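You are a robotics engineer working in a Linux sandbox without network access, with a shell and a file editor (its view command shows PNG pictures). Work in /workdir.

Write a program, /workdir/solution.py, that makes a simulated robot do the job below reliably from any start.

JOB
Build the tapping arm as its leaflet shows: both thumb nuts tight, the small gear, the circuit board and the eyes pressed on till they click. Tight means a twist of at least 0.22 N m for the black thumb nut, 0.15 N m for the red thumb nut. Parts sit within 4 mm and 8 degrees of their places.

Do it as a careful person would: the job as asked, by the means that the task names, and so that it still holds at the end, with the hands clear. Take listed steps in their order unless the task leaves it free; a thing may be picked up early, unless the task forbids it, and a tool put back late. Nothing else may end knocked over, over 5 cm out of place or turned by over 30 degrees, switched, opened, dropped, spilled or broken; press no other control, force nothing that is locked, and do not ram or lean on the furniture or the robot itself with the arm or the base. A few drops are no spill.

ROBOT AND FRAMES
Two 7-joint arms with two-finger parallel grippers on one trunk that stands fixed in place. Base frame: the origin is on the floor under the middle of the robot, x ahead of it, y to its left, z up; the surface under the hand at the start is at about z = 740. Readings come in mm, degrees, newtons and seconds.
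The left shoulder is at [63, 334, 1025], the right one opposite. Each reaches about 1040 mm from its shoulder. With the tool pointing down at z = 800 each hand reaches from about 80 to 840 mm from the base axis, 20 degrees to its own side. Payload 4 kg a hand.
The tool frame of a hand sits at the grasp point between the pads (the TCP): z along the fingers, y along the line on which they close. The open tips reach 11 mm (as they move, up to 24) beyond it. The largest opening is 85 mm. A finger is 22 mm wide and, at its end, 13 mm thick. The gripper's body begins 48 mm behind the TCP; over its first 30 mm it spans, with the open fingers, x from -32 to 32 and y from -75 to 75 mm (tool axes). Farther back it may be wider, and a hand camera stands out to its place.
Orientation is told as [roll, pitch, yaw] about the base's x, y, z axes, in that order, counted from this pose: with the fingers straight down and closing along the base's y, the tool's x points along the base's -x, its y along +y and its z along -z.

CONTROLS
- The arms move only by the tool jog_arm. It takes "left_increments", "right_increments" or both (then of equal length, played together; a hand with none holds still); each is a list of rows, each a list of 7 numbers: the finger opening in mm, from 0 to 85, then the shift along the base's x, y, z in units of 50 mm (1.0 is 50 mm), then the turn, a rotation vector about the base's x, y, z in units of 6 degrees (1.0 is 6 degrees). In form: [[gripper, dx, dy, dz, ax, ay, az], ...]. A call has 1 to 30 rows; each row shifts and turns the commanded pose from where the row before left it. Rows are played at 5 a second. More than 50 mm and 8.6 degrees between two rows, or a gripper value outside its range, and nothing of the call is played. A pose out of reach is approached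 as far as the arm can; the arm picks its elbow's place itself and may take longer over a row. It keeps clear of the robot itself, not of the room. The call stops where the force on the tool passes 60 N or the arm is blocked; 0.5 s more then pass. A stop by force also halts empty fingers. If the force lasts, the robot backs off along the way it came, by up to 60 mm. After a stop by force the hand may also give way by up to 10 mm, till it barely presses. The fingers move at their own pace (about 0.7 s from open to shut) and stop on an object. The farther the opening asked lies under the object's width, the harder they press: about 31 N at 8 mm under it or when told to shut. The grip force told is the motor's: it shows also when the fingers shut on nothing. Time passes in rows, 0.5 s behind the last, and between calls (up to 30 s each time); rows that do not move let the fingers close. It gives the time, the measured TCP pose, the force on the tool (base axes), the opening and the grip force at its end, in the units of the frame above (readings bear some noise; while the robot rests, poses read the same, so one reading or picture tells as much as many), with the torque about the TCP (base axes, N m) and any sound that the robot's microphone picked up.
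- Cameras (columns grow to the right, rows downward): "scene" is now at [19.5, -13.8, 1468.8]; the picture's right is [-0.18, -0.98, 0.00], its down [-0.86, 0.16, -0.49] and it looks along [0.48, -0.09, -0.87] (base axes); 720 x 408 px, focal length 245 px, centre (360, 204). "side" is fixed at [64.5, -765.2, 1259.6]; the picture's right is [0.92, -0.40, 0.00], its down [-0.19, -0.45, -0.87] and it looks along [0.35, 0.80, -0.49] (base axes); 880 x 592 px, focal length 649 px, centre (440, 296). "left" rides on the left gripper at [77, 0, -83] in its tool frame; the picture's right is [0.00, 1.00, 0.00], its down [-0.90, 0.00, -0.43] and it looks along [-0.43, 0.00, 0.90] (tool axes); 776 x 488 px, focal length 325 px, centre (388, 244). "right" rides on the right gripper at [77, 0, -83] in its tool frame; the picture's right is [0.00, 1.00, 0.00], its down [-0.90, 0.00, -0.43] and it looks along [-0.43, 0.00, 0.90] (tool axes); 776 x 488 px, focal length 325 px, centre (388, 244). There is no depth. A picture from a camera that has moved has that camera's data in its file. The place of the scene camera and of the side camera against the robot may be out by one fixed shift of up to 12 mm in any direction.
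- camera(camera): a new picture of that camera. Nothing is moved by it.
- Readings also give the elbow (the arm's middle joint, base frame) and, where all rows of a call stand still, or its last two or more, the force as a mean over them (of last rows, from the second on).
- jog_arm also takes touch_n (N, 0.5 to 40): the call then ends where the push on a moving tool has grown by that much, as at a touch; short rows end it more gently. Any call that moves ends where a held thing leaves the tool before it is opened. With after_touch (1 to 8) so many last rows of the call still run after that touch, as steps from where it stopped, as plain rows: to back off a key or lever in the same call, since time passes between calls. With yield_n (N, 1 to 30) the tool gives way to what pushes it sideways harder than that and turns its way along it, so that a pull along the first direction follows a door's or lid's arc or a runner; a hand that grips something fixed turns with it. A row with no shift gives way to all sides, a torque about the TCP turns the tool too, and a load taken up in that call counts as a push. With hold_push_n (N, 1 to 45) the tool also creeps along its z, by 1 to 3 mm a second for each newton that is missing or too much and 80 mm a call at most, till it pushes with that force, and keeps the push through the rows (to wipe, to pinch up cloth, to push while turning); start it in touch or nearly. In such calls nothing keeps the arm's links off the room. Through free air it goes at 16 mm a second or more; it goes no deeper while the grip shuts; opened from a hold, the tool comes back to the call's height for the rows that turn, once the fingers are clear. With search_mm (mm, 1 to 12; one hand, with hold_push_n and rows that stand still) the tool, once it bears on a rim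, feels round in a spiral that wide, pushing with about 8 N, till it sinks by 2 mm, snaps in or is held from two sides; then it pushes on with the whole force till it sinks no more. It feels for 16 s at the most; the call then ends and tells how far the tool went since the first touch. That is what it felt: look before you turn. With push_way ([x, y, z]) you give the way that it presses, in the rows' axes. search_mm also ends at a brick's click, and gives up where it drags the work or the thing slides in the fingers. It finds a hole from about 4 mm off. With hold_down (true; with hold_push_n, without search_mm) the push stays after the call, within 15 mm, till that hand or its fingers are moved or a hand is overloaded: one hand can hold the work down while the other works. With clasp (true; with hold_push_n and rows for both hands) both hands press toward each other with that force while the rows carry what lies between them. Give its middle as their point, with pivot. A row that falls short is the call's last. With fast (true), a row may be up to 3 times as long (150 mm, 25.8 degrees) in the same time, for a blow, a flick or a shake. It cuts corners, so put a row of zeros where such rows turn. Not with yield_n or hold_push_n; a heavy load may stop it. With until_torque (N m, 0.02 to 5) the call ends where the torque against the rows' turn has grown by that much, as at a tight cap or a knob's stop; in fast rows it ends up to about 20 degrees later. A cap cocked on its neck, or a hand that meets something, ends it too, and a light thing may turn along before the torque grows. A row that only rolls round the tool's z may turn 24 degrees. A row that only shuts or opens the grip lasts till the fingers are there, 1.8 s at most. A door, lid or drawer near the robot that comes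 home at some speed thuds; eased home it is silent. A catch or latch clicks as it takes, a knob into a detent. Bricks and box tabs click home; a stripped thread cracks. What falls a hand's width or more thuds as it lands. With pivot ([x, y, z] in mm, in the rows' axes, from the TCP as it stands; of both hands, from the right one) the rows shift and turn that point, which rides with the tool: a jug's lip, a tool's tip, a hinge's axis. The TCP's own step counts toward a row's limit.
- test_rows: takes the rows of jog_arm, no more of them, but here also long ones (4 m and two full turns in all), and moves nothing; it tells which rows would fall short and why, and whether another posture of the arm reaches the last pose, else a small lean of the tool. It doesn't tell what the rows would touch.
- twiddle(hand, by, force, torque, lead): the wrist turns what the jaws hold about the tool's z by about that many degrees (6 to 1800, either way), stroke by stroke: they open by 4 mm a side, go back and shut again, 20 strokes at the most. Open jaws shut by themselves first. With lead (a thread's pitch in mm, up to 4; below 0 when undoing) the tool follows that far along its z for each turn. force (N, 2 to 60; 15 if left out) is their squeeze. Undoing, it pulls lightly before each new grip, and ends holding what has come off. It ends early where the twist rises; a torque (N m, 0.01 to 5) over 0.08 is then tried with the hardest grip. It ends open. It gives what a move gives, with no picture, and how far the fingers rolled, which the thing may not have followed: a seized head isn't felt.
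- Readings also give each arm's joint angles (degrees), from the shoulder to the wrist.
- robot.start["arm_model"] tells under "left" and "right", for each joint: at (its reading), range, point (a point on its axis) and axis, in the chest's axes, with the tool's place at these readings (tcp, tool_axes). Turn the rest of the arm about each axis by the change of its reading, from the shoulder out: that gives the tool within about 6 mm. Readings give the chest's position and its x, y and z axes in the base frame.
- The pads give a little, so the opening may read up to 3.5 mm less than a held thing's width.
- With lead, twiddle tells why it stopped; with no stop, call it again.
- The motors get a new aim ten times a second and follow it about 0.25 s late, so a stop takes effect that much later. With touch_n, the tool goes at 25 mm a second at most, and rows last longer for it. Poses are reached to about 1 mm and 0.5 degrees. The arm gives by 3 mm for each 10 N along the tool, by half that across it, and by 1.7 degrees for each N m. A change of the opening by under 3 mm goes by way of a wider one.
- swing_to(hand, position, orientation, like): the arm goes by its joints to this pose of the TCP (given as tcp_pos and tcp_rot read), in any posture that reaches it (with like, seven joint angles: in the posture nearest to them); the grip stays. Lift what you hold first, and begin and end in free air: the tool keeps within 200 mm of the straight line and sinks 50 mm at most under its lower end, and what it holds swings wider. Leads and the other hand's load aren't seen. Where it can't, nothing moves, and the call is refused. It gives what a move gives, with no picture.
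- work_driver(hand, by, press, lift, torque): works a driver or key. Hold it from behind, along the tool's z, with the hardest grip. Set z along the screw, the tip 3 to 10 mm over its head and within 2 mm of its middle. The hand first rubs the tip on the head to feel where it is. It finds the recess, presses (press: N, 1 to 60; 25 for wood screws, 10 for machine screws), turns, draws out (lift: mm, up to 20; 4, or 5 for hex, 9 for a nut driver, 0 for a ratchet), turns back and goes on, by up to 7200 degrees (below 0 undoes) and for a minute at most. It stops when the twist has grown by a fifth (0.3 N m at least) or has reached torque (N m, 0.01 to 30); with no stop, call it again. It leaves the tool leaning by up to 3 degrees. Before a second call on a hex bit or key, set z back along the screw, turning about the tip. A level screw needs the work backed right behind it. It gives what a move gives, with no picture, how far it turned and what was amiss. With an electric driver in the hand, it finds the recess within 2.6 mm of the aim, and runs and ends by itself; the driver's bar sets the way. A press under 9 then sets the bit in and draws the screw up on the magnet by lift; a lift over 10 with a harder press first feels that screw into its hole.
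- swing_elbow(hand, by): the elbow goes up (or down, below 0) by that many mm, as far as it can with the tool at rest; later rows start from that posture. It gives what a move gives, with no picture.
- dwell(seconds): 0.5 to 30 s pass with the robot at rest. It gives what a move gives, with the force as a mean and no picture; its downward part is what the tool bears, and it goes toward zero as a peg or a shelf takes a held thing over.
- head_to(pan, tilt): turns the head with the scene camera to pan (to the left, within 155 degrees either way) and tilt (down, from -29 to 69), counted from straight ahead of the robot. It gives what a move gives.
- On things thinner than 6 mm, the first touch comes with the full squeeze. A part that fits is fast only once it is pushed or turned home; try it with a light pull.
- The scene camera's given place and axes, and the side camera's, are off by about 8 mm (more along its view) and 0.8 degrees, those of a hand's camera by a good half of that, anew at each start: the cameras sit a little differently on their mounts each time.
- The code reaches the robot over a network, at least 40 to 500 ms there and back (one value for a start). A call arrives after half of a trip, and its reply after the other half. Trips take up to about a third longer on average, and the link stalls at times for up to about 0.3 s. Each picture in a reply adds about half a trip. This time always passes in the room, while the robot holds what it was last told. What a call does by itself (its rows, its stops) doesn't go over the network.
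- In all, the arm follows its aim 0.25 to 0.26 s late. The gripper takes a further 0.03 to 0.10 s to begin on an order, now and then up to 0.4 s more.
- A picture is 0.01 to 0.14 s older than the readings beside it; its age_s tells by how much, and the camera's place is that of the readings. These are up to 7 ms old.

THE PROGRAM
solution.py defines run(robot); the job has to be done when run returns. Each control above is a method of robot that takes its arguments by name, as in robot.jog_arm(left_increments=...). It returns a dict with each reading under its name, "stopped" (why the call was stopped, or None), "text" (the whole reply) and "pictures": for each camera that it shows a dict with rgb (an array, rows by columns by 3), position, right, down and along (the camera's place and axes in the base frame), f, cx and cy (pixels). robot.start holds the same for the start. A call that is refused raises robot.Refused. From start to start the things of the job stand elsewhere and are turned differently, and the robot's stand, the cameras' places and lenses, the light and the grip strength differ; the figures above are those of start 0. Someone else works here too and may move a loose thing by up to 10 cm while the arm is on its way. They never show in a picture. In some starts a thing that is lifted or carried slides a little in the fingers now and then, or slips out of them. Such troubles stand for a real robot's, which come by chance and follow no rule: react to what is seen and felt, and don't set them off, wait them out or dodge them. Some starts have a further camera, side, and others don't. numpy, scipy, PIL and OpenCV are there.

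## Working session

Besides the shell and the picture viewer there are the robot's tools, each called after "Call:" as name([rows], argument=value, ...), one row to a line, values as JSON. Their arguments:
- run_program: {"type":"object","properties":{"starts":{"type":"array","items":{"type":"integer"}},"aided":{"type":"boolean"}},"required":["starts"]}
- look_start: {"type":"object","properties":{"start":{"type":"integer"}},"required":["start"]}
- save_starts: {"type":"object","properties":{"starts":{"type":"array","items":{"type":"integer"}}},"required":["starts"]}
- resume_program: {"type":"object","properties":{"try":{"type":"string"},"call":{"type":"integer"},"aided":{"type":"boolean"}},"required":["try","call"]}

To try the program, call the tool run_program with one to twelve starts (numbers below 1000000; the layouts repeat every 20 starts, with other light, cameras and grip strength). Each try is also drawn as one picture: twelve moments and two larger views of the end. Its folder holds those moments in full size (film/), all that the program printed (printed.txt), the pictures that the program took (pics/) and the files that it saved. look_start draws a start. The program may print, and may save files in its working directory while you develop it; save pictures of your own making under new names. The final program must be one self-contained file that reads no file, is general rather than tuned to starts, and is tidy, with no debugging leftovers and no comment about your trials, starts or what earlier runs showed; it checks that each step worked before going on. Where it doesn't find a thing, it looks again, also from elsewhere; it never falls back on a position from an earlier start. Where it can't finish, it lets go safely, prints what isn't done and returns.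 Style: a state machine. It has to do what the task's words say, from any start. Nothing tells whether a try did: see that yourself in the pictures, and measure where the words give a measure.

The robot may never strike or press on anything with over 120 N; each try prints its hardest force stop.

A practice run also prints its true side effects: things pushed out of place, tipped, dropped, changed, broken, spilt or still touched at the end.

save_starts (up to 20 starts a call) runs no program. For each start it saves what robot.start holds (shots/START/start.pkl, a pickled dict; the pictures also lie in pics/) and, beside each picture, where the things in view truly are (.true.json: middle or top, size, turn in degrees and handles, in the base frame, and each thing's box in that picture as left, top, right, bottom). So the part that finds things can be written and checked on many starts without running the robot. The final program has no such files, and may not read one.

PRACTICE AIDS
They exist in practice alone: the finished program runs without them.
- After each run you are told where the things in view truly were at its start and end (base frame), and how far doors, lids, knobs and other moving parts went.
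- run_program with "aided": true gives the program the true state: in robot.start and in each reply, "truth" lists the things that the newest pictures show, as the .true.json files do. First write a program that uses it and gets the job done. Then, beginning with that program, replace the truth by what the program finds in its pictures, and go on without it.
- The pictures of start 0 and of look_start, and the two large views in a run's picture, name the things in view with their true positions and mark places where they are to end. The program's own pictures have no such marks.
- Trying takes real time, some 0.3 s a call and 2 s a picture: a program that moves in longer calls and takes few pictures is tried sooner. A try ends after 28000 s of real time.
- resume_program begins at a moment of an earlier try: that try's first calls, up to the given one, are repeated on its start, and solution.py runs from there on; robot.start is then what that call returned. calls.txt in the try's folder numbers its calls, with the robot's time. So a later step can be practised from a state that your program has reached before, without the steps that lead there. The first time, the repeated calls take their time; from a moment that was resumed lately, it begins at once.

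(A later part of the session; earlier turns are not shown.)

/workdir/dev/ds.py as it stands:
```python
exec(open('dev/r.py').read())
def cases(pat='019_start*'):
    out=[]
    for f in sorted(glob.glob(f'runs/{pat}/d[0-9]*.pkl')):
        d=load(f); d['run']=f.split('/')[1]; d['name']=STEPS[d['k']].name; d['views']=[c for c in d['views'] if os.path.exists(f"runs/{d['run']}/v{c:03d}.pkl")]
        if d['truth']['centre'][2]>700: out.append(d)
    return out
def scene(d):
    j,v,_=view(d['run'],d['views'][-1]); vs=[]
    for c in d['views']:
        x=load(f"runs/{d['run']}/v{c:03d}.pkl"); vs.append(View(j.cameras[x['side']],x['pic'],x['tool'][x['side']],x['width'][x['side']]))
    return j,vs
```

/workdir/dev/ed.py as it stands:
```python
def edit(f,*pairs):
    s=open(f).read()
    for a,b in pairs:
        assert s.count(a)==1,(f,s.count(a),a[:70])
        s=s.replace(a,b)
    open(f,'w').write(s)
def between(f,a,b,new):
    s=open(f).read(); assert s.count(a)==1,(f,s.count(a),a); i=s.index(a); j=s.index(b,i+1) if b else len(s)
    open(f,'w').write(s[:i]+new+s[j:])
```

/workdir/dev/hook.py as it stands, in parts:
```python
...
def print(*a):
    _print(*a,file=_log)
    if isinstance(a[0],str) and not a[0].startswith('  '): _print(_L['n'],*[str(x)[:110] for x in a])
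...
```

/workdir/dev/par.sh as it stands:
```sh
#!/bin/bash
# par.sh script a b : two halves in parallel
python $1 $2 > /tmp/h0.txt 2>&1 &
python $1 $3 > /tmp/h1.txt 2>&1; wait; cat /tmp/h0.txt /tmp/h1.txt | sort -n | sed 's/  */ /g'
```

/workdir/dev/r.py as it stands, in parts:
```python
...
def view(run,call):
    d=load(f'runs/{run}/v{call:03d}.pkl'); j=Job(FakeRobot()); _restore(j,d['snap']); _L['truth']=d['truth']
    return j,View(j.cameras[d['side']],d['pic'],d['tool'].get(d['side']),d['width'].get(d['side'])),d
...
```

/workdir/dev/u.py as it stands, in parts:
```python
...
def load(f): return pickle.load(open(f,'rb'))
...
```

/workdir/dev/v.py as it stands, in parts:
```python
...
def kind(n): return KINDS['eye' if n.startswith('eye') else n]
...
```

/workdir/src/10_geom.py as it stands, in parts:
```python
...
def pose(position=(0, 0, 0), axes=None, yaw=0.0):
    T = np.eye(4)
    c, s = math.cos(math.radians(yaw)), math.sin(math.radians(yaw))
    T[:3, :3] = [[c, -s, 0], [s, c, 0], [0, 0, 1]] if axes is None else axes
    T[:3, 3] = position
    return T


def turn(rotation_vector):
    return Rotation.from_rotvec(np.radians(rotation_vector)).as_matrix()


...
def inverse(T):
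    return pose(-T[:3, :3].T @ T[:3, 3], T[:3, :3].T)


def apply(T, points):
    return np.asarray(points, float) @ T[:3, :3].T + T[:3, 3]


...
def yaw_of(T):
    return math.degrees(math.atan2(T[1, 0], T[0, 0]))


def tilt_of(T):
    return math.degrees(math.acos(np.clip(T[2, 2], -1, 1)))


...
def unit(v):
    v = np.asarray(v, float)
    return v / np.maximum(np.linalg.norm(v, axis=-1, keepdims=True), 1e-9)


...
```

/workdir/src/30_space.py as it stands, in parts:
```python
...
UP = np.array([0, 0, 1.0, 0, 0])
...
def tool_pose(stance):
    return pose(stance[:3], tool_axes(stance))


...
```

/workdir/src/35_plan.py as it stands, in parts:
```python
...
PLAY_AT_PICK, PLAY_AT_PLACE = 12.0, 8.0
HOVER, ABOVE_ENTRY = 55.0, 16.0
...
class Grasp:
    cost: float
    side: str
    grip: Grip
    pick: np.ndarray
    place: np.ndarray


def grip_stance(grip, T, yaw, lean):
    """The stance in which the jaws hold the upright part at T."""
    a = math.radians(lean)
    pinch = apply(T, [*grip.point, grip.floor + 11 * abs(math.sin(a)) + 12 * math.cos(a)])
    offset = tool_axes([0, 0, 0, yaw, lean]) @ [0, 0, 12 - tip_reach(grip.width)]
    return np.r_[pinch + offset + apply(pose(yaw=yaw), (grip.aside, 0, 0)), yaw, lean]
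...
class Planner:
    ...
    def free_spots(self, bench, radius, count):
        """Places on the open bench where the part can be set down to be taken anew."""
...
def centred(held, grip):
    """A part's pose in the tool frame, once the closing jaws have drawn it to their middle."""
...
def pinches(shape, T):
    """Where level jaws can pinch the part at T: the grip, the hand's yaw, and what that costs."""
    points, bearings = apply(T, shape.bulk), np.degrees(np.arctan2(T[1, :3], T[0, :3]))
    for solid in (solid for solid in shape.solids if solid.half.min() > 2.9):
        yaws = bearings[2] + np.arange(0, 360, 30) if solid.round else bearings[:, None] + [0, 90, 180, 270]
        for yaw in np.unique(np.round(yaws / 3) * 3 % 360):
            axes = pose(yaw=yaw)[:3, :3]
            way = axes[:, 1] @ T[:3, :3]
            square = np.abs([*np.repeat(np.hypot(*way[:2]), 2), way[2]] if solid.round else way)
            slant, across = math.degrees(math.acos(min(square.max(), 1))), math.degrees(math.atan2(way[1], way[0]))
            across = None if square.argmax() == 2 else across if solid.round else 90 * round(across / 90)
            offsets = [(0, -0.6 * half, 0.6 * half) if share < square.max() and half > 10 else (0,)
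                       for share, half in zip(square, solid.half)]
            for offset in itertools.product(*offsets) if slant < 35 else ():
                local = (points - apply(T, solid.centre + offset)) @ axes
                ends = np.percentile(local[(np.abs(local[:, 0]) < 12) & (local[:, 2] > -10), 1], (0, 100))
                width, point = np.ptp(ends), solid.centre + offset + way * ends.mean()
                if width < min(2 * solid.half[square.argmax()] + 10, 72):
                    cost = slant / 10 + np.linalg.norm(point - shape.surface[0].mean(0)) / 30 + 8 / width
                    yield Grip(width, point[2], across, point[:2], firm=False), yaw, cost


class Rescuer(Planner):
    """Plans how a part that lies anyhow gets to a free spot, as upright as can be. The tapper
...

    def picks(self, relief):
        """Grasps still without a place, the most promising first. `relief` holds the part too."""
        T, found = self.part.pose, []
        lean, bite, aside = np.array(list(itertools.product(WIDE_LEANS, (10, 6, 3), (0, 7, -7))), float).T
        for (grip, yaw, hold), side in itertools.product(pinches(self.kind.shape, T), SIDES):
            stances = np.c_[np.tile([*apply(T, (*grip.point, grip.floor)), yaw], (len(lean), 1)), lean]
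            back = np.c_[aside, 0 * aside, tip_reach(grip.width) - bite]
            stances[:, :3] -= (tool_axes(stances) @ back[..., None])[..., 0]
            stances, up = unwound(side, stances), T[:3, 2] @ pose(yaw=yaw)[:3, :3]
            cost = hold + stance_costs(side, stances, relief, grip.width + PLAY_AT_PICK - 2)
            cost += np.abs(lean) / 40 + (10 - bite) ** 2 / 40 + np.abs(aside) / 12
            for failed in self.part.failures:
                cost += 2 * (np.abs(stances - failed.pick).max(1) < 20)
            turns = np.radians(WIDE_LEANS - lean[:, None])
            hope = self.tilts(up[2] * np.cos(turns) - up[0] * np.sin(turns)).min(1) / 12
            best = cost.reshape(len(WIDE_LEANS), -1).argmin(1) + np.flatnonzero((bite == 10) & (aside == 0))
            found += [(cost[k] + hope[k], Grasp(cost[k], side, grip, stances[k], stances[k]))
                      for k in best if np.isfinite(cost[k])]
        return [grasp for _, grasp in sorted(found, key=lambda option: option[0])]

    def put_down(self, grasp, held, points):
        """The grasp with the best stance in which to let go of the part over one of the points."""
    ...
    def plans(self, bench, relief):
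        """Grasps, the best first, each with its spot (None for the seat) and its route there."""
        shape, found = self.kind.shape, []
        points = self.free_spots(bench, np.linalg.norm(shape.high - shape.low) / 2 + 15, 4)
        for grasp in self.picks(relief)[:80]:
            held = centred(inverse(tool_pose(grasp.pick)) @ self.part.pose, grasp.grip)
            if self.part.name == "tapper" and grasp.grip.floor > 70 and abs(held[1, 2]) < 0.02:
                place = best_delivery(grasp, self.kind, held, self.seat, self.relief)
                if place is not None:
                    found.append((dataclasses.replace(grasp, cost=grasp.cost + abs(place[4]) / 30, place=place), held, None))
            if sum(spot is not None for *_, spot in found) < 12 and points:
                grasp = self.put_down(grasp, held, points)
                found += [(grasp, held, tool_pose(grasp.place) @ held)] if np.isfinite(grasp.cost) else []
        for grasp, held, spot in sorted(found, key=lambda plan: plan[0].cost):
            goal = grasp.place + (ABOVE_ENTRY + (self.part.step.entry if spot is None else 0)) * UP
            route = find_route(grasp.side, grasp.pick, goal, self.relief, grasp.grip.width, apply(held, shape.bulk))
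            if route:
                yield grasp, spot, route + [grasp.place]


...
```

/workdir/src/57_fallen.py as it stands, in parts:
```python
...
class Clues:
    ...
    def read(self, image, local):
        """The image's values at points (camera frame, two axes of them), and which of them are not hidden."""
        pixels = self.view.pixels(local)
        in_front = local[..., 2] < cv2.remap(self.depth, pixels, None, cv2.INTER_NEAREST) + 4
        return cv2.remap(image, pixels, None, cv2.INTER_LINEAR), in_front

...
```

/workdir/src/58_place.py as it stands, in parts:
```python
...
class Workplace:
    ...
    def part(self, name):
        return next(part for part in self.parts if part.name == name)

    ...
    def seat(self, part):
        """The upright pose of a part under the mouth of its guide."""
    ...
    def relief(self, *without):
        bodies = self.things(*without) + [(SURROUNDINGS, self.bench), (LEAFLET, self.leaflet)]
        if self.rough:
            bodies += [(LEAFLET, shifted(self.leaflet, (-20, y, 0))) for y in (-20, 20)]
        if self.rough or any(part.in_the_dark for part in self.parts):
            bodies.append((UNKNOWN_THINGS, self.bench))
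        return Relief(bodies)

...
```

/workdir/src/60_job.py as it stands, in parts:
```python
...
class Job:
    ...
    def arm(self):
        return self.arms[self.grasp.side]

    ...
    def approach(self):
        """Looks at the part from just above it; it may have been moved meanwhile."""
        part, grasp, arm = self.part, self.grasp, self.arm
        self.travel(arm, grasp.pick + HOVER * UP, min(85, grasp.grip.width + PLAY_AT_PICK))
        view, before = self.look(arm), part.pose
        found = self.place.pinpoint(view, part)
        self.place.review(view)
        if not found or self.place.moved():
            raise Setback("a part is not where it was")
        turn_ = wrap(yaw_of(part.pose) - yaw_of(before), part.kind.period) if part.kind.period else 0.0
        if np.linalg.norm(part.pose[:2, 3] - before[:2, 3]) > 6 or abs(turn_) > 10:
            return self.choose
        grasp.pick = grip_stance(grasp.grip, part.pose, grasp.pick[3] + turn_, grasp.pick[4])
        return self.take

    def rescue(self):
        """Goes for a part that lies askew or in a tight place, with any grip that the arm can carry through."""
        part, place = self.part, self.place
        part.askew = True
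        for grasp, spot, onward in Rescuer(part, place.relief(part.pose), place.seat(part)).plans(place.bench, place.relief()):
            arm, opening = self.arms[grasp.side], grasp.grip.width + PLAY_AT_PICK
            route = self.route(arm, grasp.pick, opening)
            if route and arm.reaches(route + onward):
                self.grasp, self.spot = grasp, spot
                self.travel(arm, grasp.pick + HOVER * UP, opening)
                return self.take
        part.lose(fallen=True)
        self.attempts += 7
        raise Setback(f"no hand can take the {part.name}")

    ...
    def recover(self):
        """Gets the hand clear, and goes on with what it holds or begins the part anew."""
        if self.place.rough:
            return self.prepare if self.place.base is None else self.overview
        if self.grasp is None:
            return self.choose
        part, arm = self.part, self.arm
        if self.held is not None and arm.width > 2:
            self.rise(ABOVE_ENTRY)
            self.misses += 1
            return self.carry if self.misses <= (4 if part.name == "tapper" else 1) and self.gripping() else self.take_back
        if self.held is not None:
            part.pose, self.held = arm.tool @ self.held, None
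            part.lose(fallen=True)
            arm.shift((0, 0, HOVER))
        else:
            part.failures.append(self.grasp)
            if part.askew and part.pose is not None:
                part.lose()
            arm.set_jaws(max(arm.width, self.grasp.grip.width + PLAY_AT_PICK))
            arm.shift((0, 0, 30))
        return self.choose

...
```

View /workdir/dev/t.png

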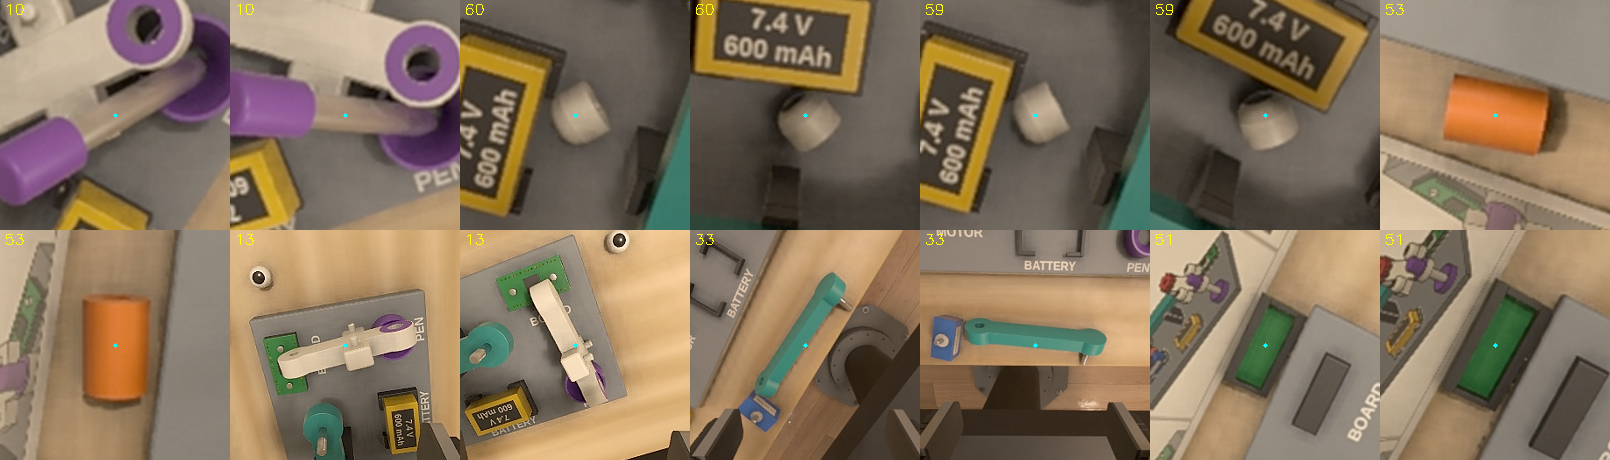

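```bash
cd /workdir && python - <<'E'
exec(open('dev/ed.py').read())
edit('src/35_plan.py',
('''if slant < 35 else ():''','''if slant < 46 else ():'''),
('''yaws = bearings[2] + np.arange(0, 360, 30) if solid.round else bearings[:, None] + [0, 90, 180, 270]
''','''yaws = bearings[2] + np.arange(0, 360, 22.5) if solid.round else bearings[:, None] + [0, 90, 180, 270]
'''),
('''(np.abs(local[:, 0]) < 12)''','''(np.abs(local[:, 0]) < 9)'''),
('''cost = slant / 10 + np''','''cost = (slant / 20) ** 2 + slant / 20 + np'''),
('''    def picks(self, relief):
        """Grasps still without a place, the most promising first. `relief` holds the part too."""
''','''    def picks(self, relief, play):
        """Grasps still without a place, the most promising first. `relief` holds the part too."""
'''),
('''grip.width + PLAY_AT_PICK - 2)
''','''grip.width + play - 1)
'''),
('''Grasp(cost[k], side, grip, stances[k], stances[k]))''','''Grasp(cost[k], side, grip, stances[k], stances[k], play))'''),
('''    place: np.ndarray

''','''    place: np.ndarray
    play: float = PLAY_AT_PICK

    @property
    def opening(self):
        return min(85.0, self.grip.width + self.play)

'''),
('''        for grasp in self.picks(relief)[:80]:
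''','''        for grasp in (self.picks(relief, PLAY_AT_PICK) or self.picks(relief, 6))[:80]:
'''),
('''                if place is not None:
''','''                if place is not None and -41 < place[4] < 57:
'''))
edit('src/60_job.py',
('''grasp.pick + HOVER * UP, min(85, grasp.grip.width + PLAY_AT_PICK))''','''grasp.pick + HOVER * UP, grasp.opening)'''),
('''            arm, opening = self.arms[grasp.side], grasp.grip.width + PLAY_AT_PICK
            route = self.route(arm, grasp.pick, opening)
''','''            arm = self.arms[grasp.side]
            route = self.route(arm, grasp.pick, grasp.opening)
'''),
('''grasp.pick + HOVER * UP, opening)''','''grasp.pick + HOVER * UP, grasp.opening)'''),
('''max(arm.width, self.grasp.grip.width + PLAY_AT_PICK))''','''max(arm.width, self.grasp.opening))'''))
E
cat > dev/t48.py <<'E'
exec(open('dev/ds.py').read())
C=cases(); a=sys.argv[1:]
for i in (range(int(a[0][1]),len(C),2) if a[0][0]=='h' else map(int,a)):
    d=C[i]; f=f'/tmp/est_{d["run"]}_{d["k"]}.pkl'
    if not os.path.exists(f): continue
    j,v,_=view(d['run'],d['views'][-1]); P=j.place; part=P.parts[d['k']]; part.pose,part.askew,fitted=load(f); t0=time.time()
    if fitted or not part.askew: continue
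    for q in P.parts:
        if q.pose is None and q.name=='tapper': q.pose=pose((0,900,740))
        if not q.fitted and q.name in('upper arm','forearm') and part.name=='tapper': q.pose=P.seat(q)
    try: seat=P.seat(part)
    except Exception: seat=P.base
    out=[]; t00=tilt_of(part.pose)
    for rnd in range(4):
        x=next(Rescuer(part,P.relief(part.pose),seat).plans(P.bench,P.relief()),None)
        if x is None: out.append('NONE'); break
        g,spot,route=x
        out.append(f'{g.side[0]}{g.cost:.1f} w{g.grip.width:.0f}+{g.play:.0f} l{g.pick[4]:.0f}>{g.place[4]:.0f} '+('direct' if spot is None else f't{tilt_of(spot):.0f}'))
        if spot is None: break
        t=tilt_of(spot); t=min(t,180-t) if part.kind.two_sided else t
        if t<(34 if part.name in('motor','spacer') else 52 if part.name in('battery','eye') else 62): break
        goal=116 if part.name=='upper arm' else 87 if part.name=='tapper' else 90 if t<110 else 180
        ax=unit(np.cross([0,0,1],spot[:3,2])); R=turn(ax*(goal-tilt_of(spot)))@spot[:3,:3]; m=apply(spot,part.shape.middle)
        T=pose(m-R@part.shape.middle,R); T[2,3]+=740-apply(T,part.shape.corners)[:,2].min(); part.pose=T
    print(i,part.name,'t%.0f'%t00,' | '.join(out),'%.0fs'%(time.time()-t0),flush=True)
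E
timeout 570 dev/par.sh dev/t48.py "10 13 14 22 33 37 60 16" "38 41 48 51 53 59 8 11"
```

```text
8 black nut t89 r6.3 w34+12 l0>60 t149 8s
10 tapper t45 NONE 7s
13 forearm t90 r11.3 w20+12 l0>0 t90 | r10.6 w20+12 l0>0 t90 | r10.6 w20+12 l0>0 t90 | r10.6 w20+12 l0>0 t90 55s
14 battery t180 l14.5 w49+12 l-32>52 t96 | l5.8 w49+12 l-32>44 t14 7s
16 small gear t89 r9.6 w27+12 l0>56 t145 7s
22 tapper t90 r7.3 w17+12 l56>-34 direct 10s
33 upper arm t114 l14.5 w6+12 l0>56 t58 3s
37 tapper t94 r10.2 w17+12 l0>8 t86 | r7.7 w16+12 l-32>55 direct 14s
38 tapper t87 r14.7 w11+12 l-8>-8 t87 | l7.2 w17+12 l56>-31 direct 14s
41 board t177 r14.2 w51+12 l-32>56 t89 | l7.0 w51+12 l-24>48 t18 8s
48 tapper t89 l10.5 w17+12 l0>0 t89 | r7.2 w17+12 l56>-31 direct 15s
51 board t176 l18.5 w51+12 l48>-24 t112 | l13.5 w51+12 l-24>36 t120 | l13.5 w51+12 l-24>36 t120 | l13.5 w51+12 l-24>36 t120 14s
53 spacer t90 l12.3 w30+12 l-16>0 t90 | l6.7 w22+12 l48>-40 t2 18s
60 eye t83 NONE 2s
```

```bash
cd /workdir && python - <<'E'
exec(open('dev/ed.py').read())
edit('src/35_plan.py',
('''            offsets = [(0, -0.6 * half, 0.6 * half) if share < square.max() and half > 10 else (0,)
                       for share, half in zip(square, solid.half)]
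''','''            offsets = [np.linspace(5 - half, half - 5, 5 if half > 30 else 3) if share < square.max() and half > 10 else [0]
                       for share, half in zip(square, solid.half)]
'''),('(local[:, 2] > -10)','(local[:, 2] > -6)'))
E
cat > dev/t49.py <<'E'
exec(open('dev/ds.py').read())
C=cases()
for i in (51,60):
    d=C[i]; j,v,_=view(d['run'],d['views'][-1]); P=j.place; part=P.parts[d['k']]; part.pose,part.askew,fitted=load(f'/tmp/est_{d["run"]}_{d["k"]}.pkl')
    R=Rescuer(part,P.relief(part.pose),P.seat(part)); pts=R.free_spots(P.bench,44,4); print(d['run'],'spots',pts,'base',P.base[:3,3],yaw_of(P.base),'bench',P.bench[:3,3], [q.name for q in P.parts if q.in_the_dark])
    if i==51:
        for g in R.picks(P.relief(),12)[:6]:
            held=centred(inverse(tool_pose(g.pick))@part.pose,g.grip); h=R.put_down(g,held,pts); print(g.side,g.cost,g.pick,h.cost,h.place)
    else:
        print(apply(inverse(P.base),apply(part.pose,part.shape.middle)),len(list(pinches(part.shape,part.pose))),[len(R.picks(P.relief(),p)) for p in(12,6,3)])
E
python dev/t49.py
```

```text
019_start33 spots [array([669.1, 299.7, 740. ]), array([414.1, -75.3, 740. ]), array([ 414.1, -315.3,  740. ]), array([579.1, 314.7, 740. ])] base [542.2  16.2 740. ] -85.89896702465184 bench [355.1 369.7 740. ] []
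left 8.473854312483192 [626.  -65.8 766.1 183.   48. ] 18.519324173257104 [431.6 -75.3 764.7 180.  -24. ]
right 8.473854312483192 [626.  -65.8 766.1 183.   48. ] 18.519324173257104 [431.6 -75.3 764.7 180.  -24. ]
left 9.098854312483192 [626.3 -65.8 769.1 183.   40. ] 19.572395489144128 [433.5 -75.3 766.4 180.  -28. ]
right 9.098854312483192 [626.3 -65.8 769.1 183.   40. ] 19.572395489144128 [433.5 -75.3 766.4 180.  -28. ]
019_start36 spots [array([484.5, 274.1, 740. ]), array([424.5, 259.1, 740. ]), array([ 484.5, -145.9,  740. ]), array([469.5, 334.1, 740. ])] base [430.   54.1 740. ] 101.7957242404881 bench [305.5 419.1 740. ] []
[  1.4 -15.1  26.4] 14 [0, 0, 0]
```

```bash
cd /workdir && ls && wc -l src/* && ls dev | head -100 && ls runs | tail -30
```

```text
dev
pics
runs
shots
solution.py
src
start0
    10 src/00_head.py
   240 src/10_geom.py
   156 src/20_kit.py
   177 src/30_space.py
   273 src/35_plan.py
   137 src/40_arm.py
   152 src/50_view.py
   171 src/55_colour.py
   185 src/57_fallen.py
   315 src/58_place.py
   501 src/60_job.py
  2317 total
all_side.png
base_x.pkl
base_x2.pkl
cal1.py
calib0.py
colstats.pkl
dim2.py
dims.py
ds.py
ed.py
fitbase.py
fitbase2.py
fitparts.py
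hook.py
leaf_0_10.png
leaf_0_110.png
leaf_0_210.png
leaf_1_10.png
leaf_1_110.png
leaf_1_210.png
leaf_2_10.png
leaf_2_110.png
leaf_2_210.png
lib0.py
mk.py
mounts.pkl
offplan.py
ortho.py
par.sh
r.py
room.py
src_ctx3
src_ctx4
src_ctx5
stats.py
t.png
t1.py
t10.py
t11.py
t12.py
t13.py
t14.py
t15.py
t16.py
t17.py
t18.py
t19.py
t2.png
t2.py
t20.py
t21.py
t22.py
t23.py
t24.py
t25.py
t26.py
t27.py
t28.py
t29.py
t3.py
t30.py
t31.py
t32.py
t33.py
t34.py
t35.py
t36.py
t37.py
t38.py
t39.py
t4.py
t40.py
t41.py
t42.py
t43.py
t44.py
t45.py
t46.py
t47.py
t48.py
t49.py
t5.py
t6.py
t7.py
t8.py
t9.py
tab.py
tri.py
u.py
v.py
world.py
x1.py
x2.py
x20.py
x21.py
x3.py
x30.py
x3b.py
x4.py
x4b.py
015_start3
015_start4
015_start5
015_start6
015_start7
015_start8
016_start0
017_start0
018_start0
018_start12
018_start14
018_start15
018_start19
018_start4
018_start5
018_start6
018_start8
018_start9
019_start21
019_start22
019_start23
019_start24
019_start27
019_start28
019_start29
019_start30
019_start31
019_start33
019_start36
019_start37
```

```bash
cd /workdir && cat src/00_head.py src/10_geom.py src/20_kit.py
```

```text
import dataclasses
import functools
import itertools
import math
import re

import cv2
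import numpy as np
from scipy.optimize import linear_sum_assignment
from scipy.spatial.transform import Rotation
# --------------------------------------------------------------------------
# Frames and solids (mm and degrees; a pose is a 4 x 4 matrix)
# --------------------------------------------------------------------------

def pose(position=(0, 0, 0), axes=None, yaw=0.0):
    T = np.eye(4)
    c, s = math.cos(math.radians(yaw)), math.sin(math.radians(yaw))
    T[:3, :3] = [[c, -s, 0], [s, c, 0], [0, 0, 1]] if axes is None else axes
    T[:3, 3] = position
    return T


def turn(rotation_vector):
    return Rotation.from_rotvec(np.radians(rotation_vector)).as_matrix()


def turn_between(A, B):
    """Rotation vector (base axes) that takes the axes of pose A to those of B."""
    return np.degrees(Rotation.from_matrix(B[:3, :3] @ A[:3, :3].T).as_rotvec())


def inverse(T):
    return pose(-T[:3, :3].T @ T[:3, 3], T[:3, :3].T)


def apply(T, points):
    return np.asarray(points, float) @ T[:3, :3].T + T[:3, 3]


def shifted(T, by):
    return pose(T[:3, 3] + by, T[:3, :3])


def nudged(T, six):
    """T after a shift (first three) and a turn (last three) in its own axes."""
    return T @ pose(six[:3], turn(six[3:]))


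def yaw_of(T):
    return math.degrees(math.atan2(T[1, 0], T[0, 0]))


def tilt_of(T):
    return math.degrees(math.acos(np.clip(T[2, 2], -1, 1)))


def wrap(angle, period=360.0):
    return (angle + period / 2) % period - period / 2


def unit(v):
    v = np.asarray(v, float)
    return v / np.maximum(np.linalg.norm(v, axis=-1, keepdims=True), 1e-9)


def circle(radius, centre=(0, 0)):
    count = int(np.clip(radius * 5 + 0.37, 20, 64))
    a = np.arange(count) * 2 * np.pi / count
    return np.c_[np.cos(a), np.sin(a)] * radius + centre


def rectangle(length, width, centre=(0, 0)):
    return np.array([[-1, -1], [1, -1], [1, 1], [-1, 1]]) * [length / 2, width / 2] + centre


def star(teeth, tip, root, tip_share, root_share):
    """Outline of a gear or a thumb nut, with a tooth on the x axis."""
    a = np.array([-tip_share / 2, tip_share / 2, 0.5 - root_share / 2, 0.5 + root_share / 2])
    a = (np.arange(teeth)[:, None] + a).ravel() * 2 * np.pi / teeth
    return np.c_[np.cos(a), np.sin(a)] * np.tile([tip, tip, root, root], teeth)[:, None]


def along_outline(outline, z, step):
    """Points on a closed outline at height z, their tangents and outward normals."""
    points, tangents = [], []
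    for a, b in zip(outline, np.roll(outline, -1, 0)):
        count = max(1, int(np.linalg.norm(b - a) / step + 0.37))
        points.append(a + (b - a) * ((np.arange(count) + 0.5) / count)[:, None])
        tangents.append(np.tile(unit(b - a), (count, 1)))
    p, t = np.vstack(points), np.vstack(tangents)
    zero = np.zeros(len(p))
    return np.c_[p, zero + z], np.c_[t, zero], np.c_[t[:, 1], -t[:, 0], zero]


class Solid:
    """An upright box or cylinder. `edges` names those that show in a picture:
    t for the top rim, b for the bottom rim, s for the sides."""

    def __init__(self, round_, centre, half, colour, edges):
        self.round, self.colour, self.edges = round_, colour, edges
        self.centre, self.half = np.array(centre, float), np.array(half, float)

    def outline(self):
        if self.round:
            return circle(self.half[0], self.centre[:2])
        return rectangle(*(2 * self.half[:2]), self.centre[:2])

    def corners(self):
        rim = self.outline()
        return np.vstack([np.c_[rim, np.full(len(rim), self.centre[2] + s * self.half[2])]
                          for s in (-1, 1)])

    def distance(self, points):
        """Signed distance of points from the surface."""
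        p = points - self.centre
        if self.round:
            q = np.stack([np.hypot(p[..., 0], p[..., 1]), np.abs(p[..., 2])], -1) - self.half[1:]
        else:
            q = np.abs(p) - self.half
        return np.sqrt((np.maximum(q, 0) ** 2).sum(-1)) + np.minimum(q.max(-1), 0)

    def covers(self, points, eye, swell=0.0):
        """Up to which share of the way from each point to the eye the solid, grown by `swell`, reaches."""
        p, d, half = points - self.centre, eye - points, self.half + swell
        d = np.where(np.abs(d) < 1e-9, 1e-9, d)
        ta, tb = (-half - p) / d, (half - p) / d
        enter, leave = np.minimum(ta, tb).max(1), np.maximum(ta, tb).min(1)
        if self.round:
            a, b = (d[:, :2] ** 2).sum(1), (p[:, :2] * d[:, :2]).sum(1)
            root = np.sqrt(np.maximum(b * b - a * ((p[:, :2] ** 2).sum(1) - half[0] ** 2), 0))
            enter, leave = np.maximum(enter, (-b - root) / a), np.minimum(leave, (-b + root) / a)
        return leave * ((leave > np.maximum(enter, 0)) & (enter < 1))


def box(length, width, z0, z1, colour, at=(0, 0), edges="tbs"):
    return Solid(False, (*at, (z0 + z1) / 2), (length / 2, width / 2, (z1 - z0) / 2), colour, edges)


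def cylinder(diameter, z0, z1, colour, at=(0, 0), edges="tbs"):
    radius = diameter / 2
    return Solid(True, (*at, (z0 + z1) / 2), (radius, radius, (z1 - z0) / 2), colour, edges)


class Shape:
    """Solids plus marks: level outlines (holes, labels) as (outline, z), on the underside for z = 0.
    `teeth` is an outline that runs through from bottom to top."""

    def __init__(self, solids, marks=(), step=1.5, teeth=None):
        self.solids, self.step, self.teeth = solids, step, teeth
        self.corners = np.vstack([s.corners for s in solids])
        self.low, self.high = self.corners.min(0), self.corners.max(0)
        self.radius = np.hypot(*self.corners[:, :2].T).max()
        self.middle = (self.low + self.high) / 2
        rims = []
        for s in solids:
            for key, side in (("t", 1), ("b", -1)):
                if key in s.edges:
                    p, t, out = along_outline(s.outline(), s.centre[2] + side * s.half[2], step)
                    rims.append((p, t, 0.3 * (out - [0, 0, side])))
        marks = [*marks, *((teeth, z) for z in (0, self.high[2]) if teeth is not None)]
        self.rims, self.marks = rims, [(z, *along_outline(outline, z, step)[:2]) for outline, z in marks]

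    def edges(self, eye):
        """Edge points as seen from the eye, their tangents, and a point just off each."""
        found = self.rims + [(p, t, np.tile([0, 0, 0.3 if z else -0.3], (len(p), 1)))
                             for z, p, t in self.marks if (eye[2] > z) == (z > 0)]
        for s in self.solids:
            if "s" not in s.edges:
                continue
            feet = s.outline()
            if s.round:
                way = eye[:2] - s.centre[:2]
                spread = math.acos(min(1.0, s.half[0] / max(np.linalg.norm(way), 1e-9)))
                a = math.atan2(way[1], way[0]) + np.array([spread, -spread])
                feet = s.centre[:2] + s.half[0] * np.c_[np.cos(a), np.sin(a)]
            count = max(1, int(2 * s.half[2] / self.step + 0.37))
            z = s.centre[2] + s.half[2] * ((2 * np.arange(count) + 1) / count - 1)
            p = np.c_[np.repeat(feet, count, 0), np.tile(z, len(feet))]
            found.append((p, np.tile([0.0, 0, 1], (len(p), 1)), 0.3 * unit((p - s.centre) * [1, 1, 0])))
        p, t, off = (np.vstack(column) for column in zip(*found))
        return p, t, p + off

    def bulk(self):
        """Points all over the shape, and closely over the bottom of each solid."""
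        grid = np.mgrid[self.low[0]:self.high[0]:4, self.low[1]:self.high[1]:4].reshape(2, -1).T
        layers = [(s, np.c_[grid, np.full(len(grid), s.centre[2] - s.half[2])]) for s in self.solids]
        return np.vstack([self.corners, self.surface[0]] + [points[s.distance(points) < 0.1] for s, points in layers])

    def surface(self):
        """Points spread evenly over the surface, their normals, and their colours."""
        points = np.random.default_rng(0).uniform(self.low - 1, self.high + 1, (80000, 3))
        points = points[np.abs(self.distance(points) - 0.2) < 0.2][:400]
        normals = unit(np.transpose([self.distance(points + d) - self.distance(points - d) for d in 0.05 * np.eye(3)]))
        nearest = np.argmin([s.distance(points) for s in self.solids], 0)
        return np.float32(points), np.float32(normals), np.array([s.colour for s in self.solids])[nearest]

    def wires(self):
        """Edge points, their tangents, the normals of the two faces that meet there, and whether
        those are parts of one round side."""
        up, found = np.array([0, 0, 1.0]), []
        for p, t, off in self.rims:
            found.append((p, t, unit(off * [1, 1, 0]), -unit(off * up), 0))
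        for z, p, t in self.marks:
            outer = (self.teeth is not None) & (np.hypot(p[:, :1], p[:, 1:2]) > 0.7 * self.radius)
            found.append((p, t, np.where(outer, unit(p * [1, 1, 0]), up if z else -up), up if z else -up, 0))
        for z in np.arange(1, self.high[2], 2.5) if self.teeth is not None else ():
            p = np.c_[self.teeth, np.full(len(self.teeth), z)]
            found.append((p, up, *[unit(p * [1, 1, 0])] * 2, 0))
        for s in (s for s in self.solids if "s" in s.edges):
            feet = s.outline()[::2 if s.round else 1]
            out = np.c_[unit(np.roll(feet, -1, 0) - feet)[:, ::-1] * [1, -1], np.zeros(len(feet))]
            for z in np.arange(self.step / 2 - s.half[2], s.half[2], self.step) + s.centre[2]:
                found.append((np.c_[feet, np.full(len(feet), z)], up, out, np.roll(out, 1, 0), s.round))
        p, t, one, other, round_ = (np.vstack([np.broadcast_to(row[k], row[0].shape) for row in found]) for k in range(5))
        bare = np.flatnonzero(self.distance(p + 0.3 * (one + other)) > 0.1)
        some = np.random.default_rng(0).permutation(bare)[:450]
        return *(np.float32(column[some]) for column in (p, t, one, other)), round_[some, 0] > 0

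    def distance(self, points):
        return np.min([s.distance(points) for s in self.solids], 0)

    def hides(self, points, eye, swell=0.0):
        return np.any([s.covers(points, eye, swell) > 0 for s in self.solids], 0)


class Assembly:
    """Shapes that move as one, each with its pose in their common frame."""

    def __init__(self, bodies):
        self.bodies = bodies

    def edges(self, eye):
        found = [(T, *shape.edges(apply(inverse(T), eye))) for shape, T in self.bodies]
        found = [(apply(T, points), tangents @ T[:3, :3].T, apply(T, beside)) for T, points, tangents, beside in found]
        return [np.vstack(column) for column in zip(*found)]

    def hides(self, points, eye):
        return hidden(points, eye, self.bodies, 0.0)


def hidden(points, eye, bodies, swell=1.0):
    """Which points (base frame) lie behind the bodies, each a (shape, pose)."""
    behind = np.zeros(len(points), bool)
    for shape, T in bodies:
        behind |= shape.hides(apply(inverse(T), points), apply(inverse(T), eye), swell)
    return behind


# --------------------------------------------------------------------------
# The kit and the workplace. Every shape stands on z = 0 of its own frame.
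# --------------------------------------------------------------------------

TABLE = 740.0
PLATE = 18.0
POST, FORK, SOCKET, CUP = (-65, 20), (5, 20), (80, 47.7), (90, -40)
MOTOR_BAY, BATTERY_BAY = (-65, -17), (12, -40)
POST_TOP = 92.0


def cradle(at, length, width, gap, top, wall=2.7):
    stub = (length - gap) / 2
    ends = [box(wall, width + 2 * wall, PLATE, top, "black", (at[0] + s * (length + wall) / 2, at[1]))
            for s in (-1, 1)]
    return ends + [box(stub, wall, PLATE, top, "black",
                       (at[0] + s * (gap + stub) / 2, at[1] + r * (width + wall) / 2))
                   for s in (-1, 1) for r in (-1, 1)]


BASE = Shape([
    box(239.4, 139.5, 0.5, 17.4, "grey", edges="tb"),
    cylinder(7.8, PLATE, 89, "steel", POST, "s"), cylinder(6, 89, POST_TOP, "steel", POST, ""),
    box(9.2, 31.4, PLATE, 57.3, "black", FORK),
    *(box(9.2, 4.6, 57.3, 66, "black", (FORK[0], FORK[1] + s * 13.4)) for s in (-1, 1)),
    box(43, 14, PLATE, 22, "black", SOCKET), cylinder(31.9, PLATE, 33.5, "purple", (89.5, -39.8)),
    *cradle(MOTOR_BAY, 41.7, 21.7, 22.7, 25.8), *cradle(BATTERY_BAY, 49.7, 27.7, 26.6, 24.9)], step=2.0)

PLATE_ONLY = Shape(BASE.solids[:1])

LEAFLET = Shape([box(197 - front, 420, 0, min(265, (front + 3) / 0.545), "paper", (front / 2, 0))
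                 for front in range(0, 147, 3)])
FACE = Shape([box(302, 420, -1, 0, "paper", (151, 0), "t")], step=4.0)
FACE_ON_LEAFLET = pose((-96, 0, 0), turn([0, -61.4, 0]))

BLOCK = Shape([box(36, 36, 0, 40, "brown")], [(circle(6), 40)])

# What stands round the bench, seen from the bench's near left corner.
BENCH_DEPTH = 486
BENCH = Shape([box(BENCH_DEPTH, 1500, -1, 0, "wood", (BENCH_DEPTH / 2, -750), "t")], step=6.0)
SURROUNDINGS = Shape([
    box(430, 600, 0, 88, "white", (255, 324)), cylinder(206, 0, 188, "green", (245, 200)),
    box(430, 300, 0, 340, "white", (255, 520)), box(180, 700, 0, 92, "black", (396, -1146)),
    box(180, 600, 0, 112, "black", (396, -1186)), box(60, 600, 0, 520, "white", (460, -1236)),
    box(230, 600, 0, 10, "black", (148, -1146)), box(100, 2600, 0, 900, "white", (BENCH_DEPTH + 50, -400))])


class Grip:
    """Jaws `width` apart at `point`, closing along `across` (None: any way), their tips
    `floor` above the part's underside and moved `aside` along the pads. A grip that is
    not `firm` only serves to get the part out of a tight place."""

    def __init__(self, width, floor, across=None, point=(0, 0), aside=0.0, firm=True):
        self.width, self.floor, self.across, self.firm = width, floor, across, firm
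        self.point, self.aside = np.array(point, float), aside


class Kind:
    """A sort of part. It serves as well after a turn by `period` (0: any turn), and if it
    is `two_sided`, upside down."""

    def __init__(self, shape, period, grips, teeth=0, two_sided=False):
        self.shape, self.period, self.grips = shape, period, grips
        self.teeth, self.two_sided = teeth, two_sided


def washer(diameter, height, hole, colour, floor):
    shape = Shape([cylinder(diameter, 0, height, colour)], [(circle(hole), z) for z in (0, height)], 1.0)
    return Kind(shape, 0, [Grip(diameter, floor)], two_sided=True)


def toothed(outline, height, hole, colour, width, floor):
    radii = np.hypot(*outline.T)
    body = cylinder(1.6 * radii.max() + 0.4 * radii.min(), 0, height, colour, edges="")
    shape = Shape([body], [(circle(hole), z) for z in (0, height)], 1.0, outline)
    return Kind(shape, 0, [Grip(width, floor)], len(outline) // 4, two_sided=True)


KINDS = {
    "motor": Kind(Shape([box(40, 20, 0, 25, "blue"), cylinder(12, 25, 27, "steel", edges="t"),
                         cylinder(5, 27, 39, "steel", edges="ts"), box(30, 20.2, 7, 18, "white", edges="")], step=1.0),
                  180, [Grip(40, 10, 0), Grip(20, 10, 90)]),
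    "battery": Kind(Shape([box(48, 26, 0, 19, "yellow"), box(38, 18, 18.9, 19.1, "black", edges="")],
                          [(rectangle(38, 18), 19)], 1.0),
                    180, [Grip(26, 8.5, 90), Grip(48, 8.5, 0)]),
    "board": Kind(Shape([box(50, 26, 6.5, 8.3, "green", edges="t"), box(50, 26, 0, 6.5, "black", edges="bs"),
                         box(44, 15, -0.1, 0.1, "green", edges=""), box(12, 12, 8.3, 9.7, "black", edges="t"),
                         *(cylinder(5, 8.3, 12, "white", (s * 16, 0), "") for s in (-1, 1))],
                        [(rectangle(44, 15), 0)], 1.0),
                  180, [Grip(26, 2, 90), *(Grip(50, 2, 0, aside=aside) for aside in (0, 7, -7))]),
    "small gear": toothed(star(18, 12.1, 9.8, 0.3, 0.3), 13, 2.6, "red", 21, 3),
    "spacer": washer(21, 29, 4.4, "orange", 14),
    "big gear": toothed(star(42, 27.3, 24.9, 0.3, 0.3), 10, 4.35, "white", 51, 2),
    "upper arm": Kind(Shape([box(110, 20, 0, 13, "teal"), *(cylinder(28, 0, 13, "teal", (s * 55, 0)) for s in (-1, 1)),
                             cylinder(6, 13, 38, "steel", (55, 0), "s")],
                            [(circle(4.6, (-55, 0)), z) for z in (0, 13)], 1.0),
                      360, [Grip(20, 2, 90, (-27, 0)), Grip(20, 2, 90, (-8, 0)), Grip(20, 2, 90, (25, 0), firm=False),
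                            Grip(28, 2, 90, (-55, 0), firm=False), Grip(6, 16, None, (55, 0), firm=False)]),
    "ring": washer(24, 9, 4.4, "brass", 2),
    "black nut": toothed(star(8, 17, 13.9, 0.23, 0.37), 14, 4.4, "black", 34, 3),
    "forearm": Kind(Shape([box(75, 20, 0, 14, "white"), cylinder(26, 0, 14, "white", (-37.5, 0)),
                           cylinder(25, 0, 14, "white", (37.5, 0)), box(18, 52, 0, 13, "white", (7.5, 0)),
                           cylinder(22.4, 13.9, 14.1, "purple", (37.5, 0), ""),
                           *(cylinder(4.5, 13, 20, "steel", (7.5, s * 17), "") for s in (-1, 1))],
                          [(circle(r, (x, 0)), z) for r, x in ((3.4, -37.5), (5.5, 37.5)) for z in (0, 14)]
                          + [(circle(11.2, (37.5, 0)), 14)], 1.0),
                    360, [Grip(20, 2, 90, (-15.4, 0)), Grip(52, 2, 90, (7.5, 0)),
                          *(Grip(18, 2, 0, (7.5, s * 24), firm=False) for s in (-1, 1)),
                          *(Grip(25.5, 2, 90, (s * 40, 0), firm=False) for s in (-1, 1))]),
    "tapper": Kind(Shape([cylinder(16, 66, 90, "purple"), cylinder(10, 12, 66, "steel", edges="s"),
                          cylinder(7, 0, 12, "steel", edges="")], step=1.0),
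                   0, [Grip(16, 70)]),
    "red nut": toothed(star(8, 13, 10.7, 0.22, 0.34), 12, 3.4, "red", 26, 3),
    "eye": Kind(Shape([cylinder(17, 0, 8, "white", edges="bs"), cylinder(13, 8, 12.5, "white", edges=""),
                       cylinder(9.4, 12.5, 13.4, "black", edges="t")], step=1.0), 0, [Grip(17, 2.5)]),
}


@dataclasses.dataclass(eq=False)
class Step:
    """A part and its seat on its parent. Its guide begins `entry` above the seat. It is pressed
    till it `clicks`, or its thread takes `thread` above the seat and is turned up to `torque`."""

    name: str
    parent: str
    seat: np.ndarray
    entry: float
    clicks: bool = False
    thread: float = 0.0
    lead: float = 0.0
    torque: float = 0.0

    @property
    def rest(self):
        """Between which heights above its seat the part comes to rest when it is just lowered."""
        return self.thread, self.entry - 3 if self.clicks else self.thread


STEPS = [
    Step("battery", "base", pose((*BATTERY_BAY, PLATE)), 7),
    Step("motor", "base", pose((*MOTOR_BAY, PLATE)), 7.5),
    Step("board", "base", pose((*SOCKET, PLATE)), 3.5, clicks=True),
    Step("small gear", "motor", pose((0, 0, 27.5)), 11.5, clicks=True),
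    Step("spacer", "base", pose((*POST, PLATE)), 74),
    Step("big gear", "base", pose((*POST, 47)), 45),
    Step("upper arm", "base", pose((POST[0] + 55, POST[1], 57.5)), 34.5),
    Step("ring", "base", pose((*POST, 71)), 21),
    Step("black nut", "base", pose((*POST, 80)), 12, thread=7, lead=1.25, torque=0.3),
    Step("forearm", "upper arm", pose((55, 0, 13.3), yaw=-53.13) @ pose((37.5, 0, 0)), 25),
    Step("tapper", "forearm", pose((37.5, 0, -52)), 66),
    Step("red nut", "upper arm", pose((55, 0, 27.5)), 10.5, thread=6, lead=1.0, torque=0.21),
    Step("eye", "forearm", pose((7.5, 17, 14)), 6, clicks=True),
    Step("eye", "forearm", pose((7.5, -17, 14)), 6, clicks=True),
]
```

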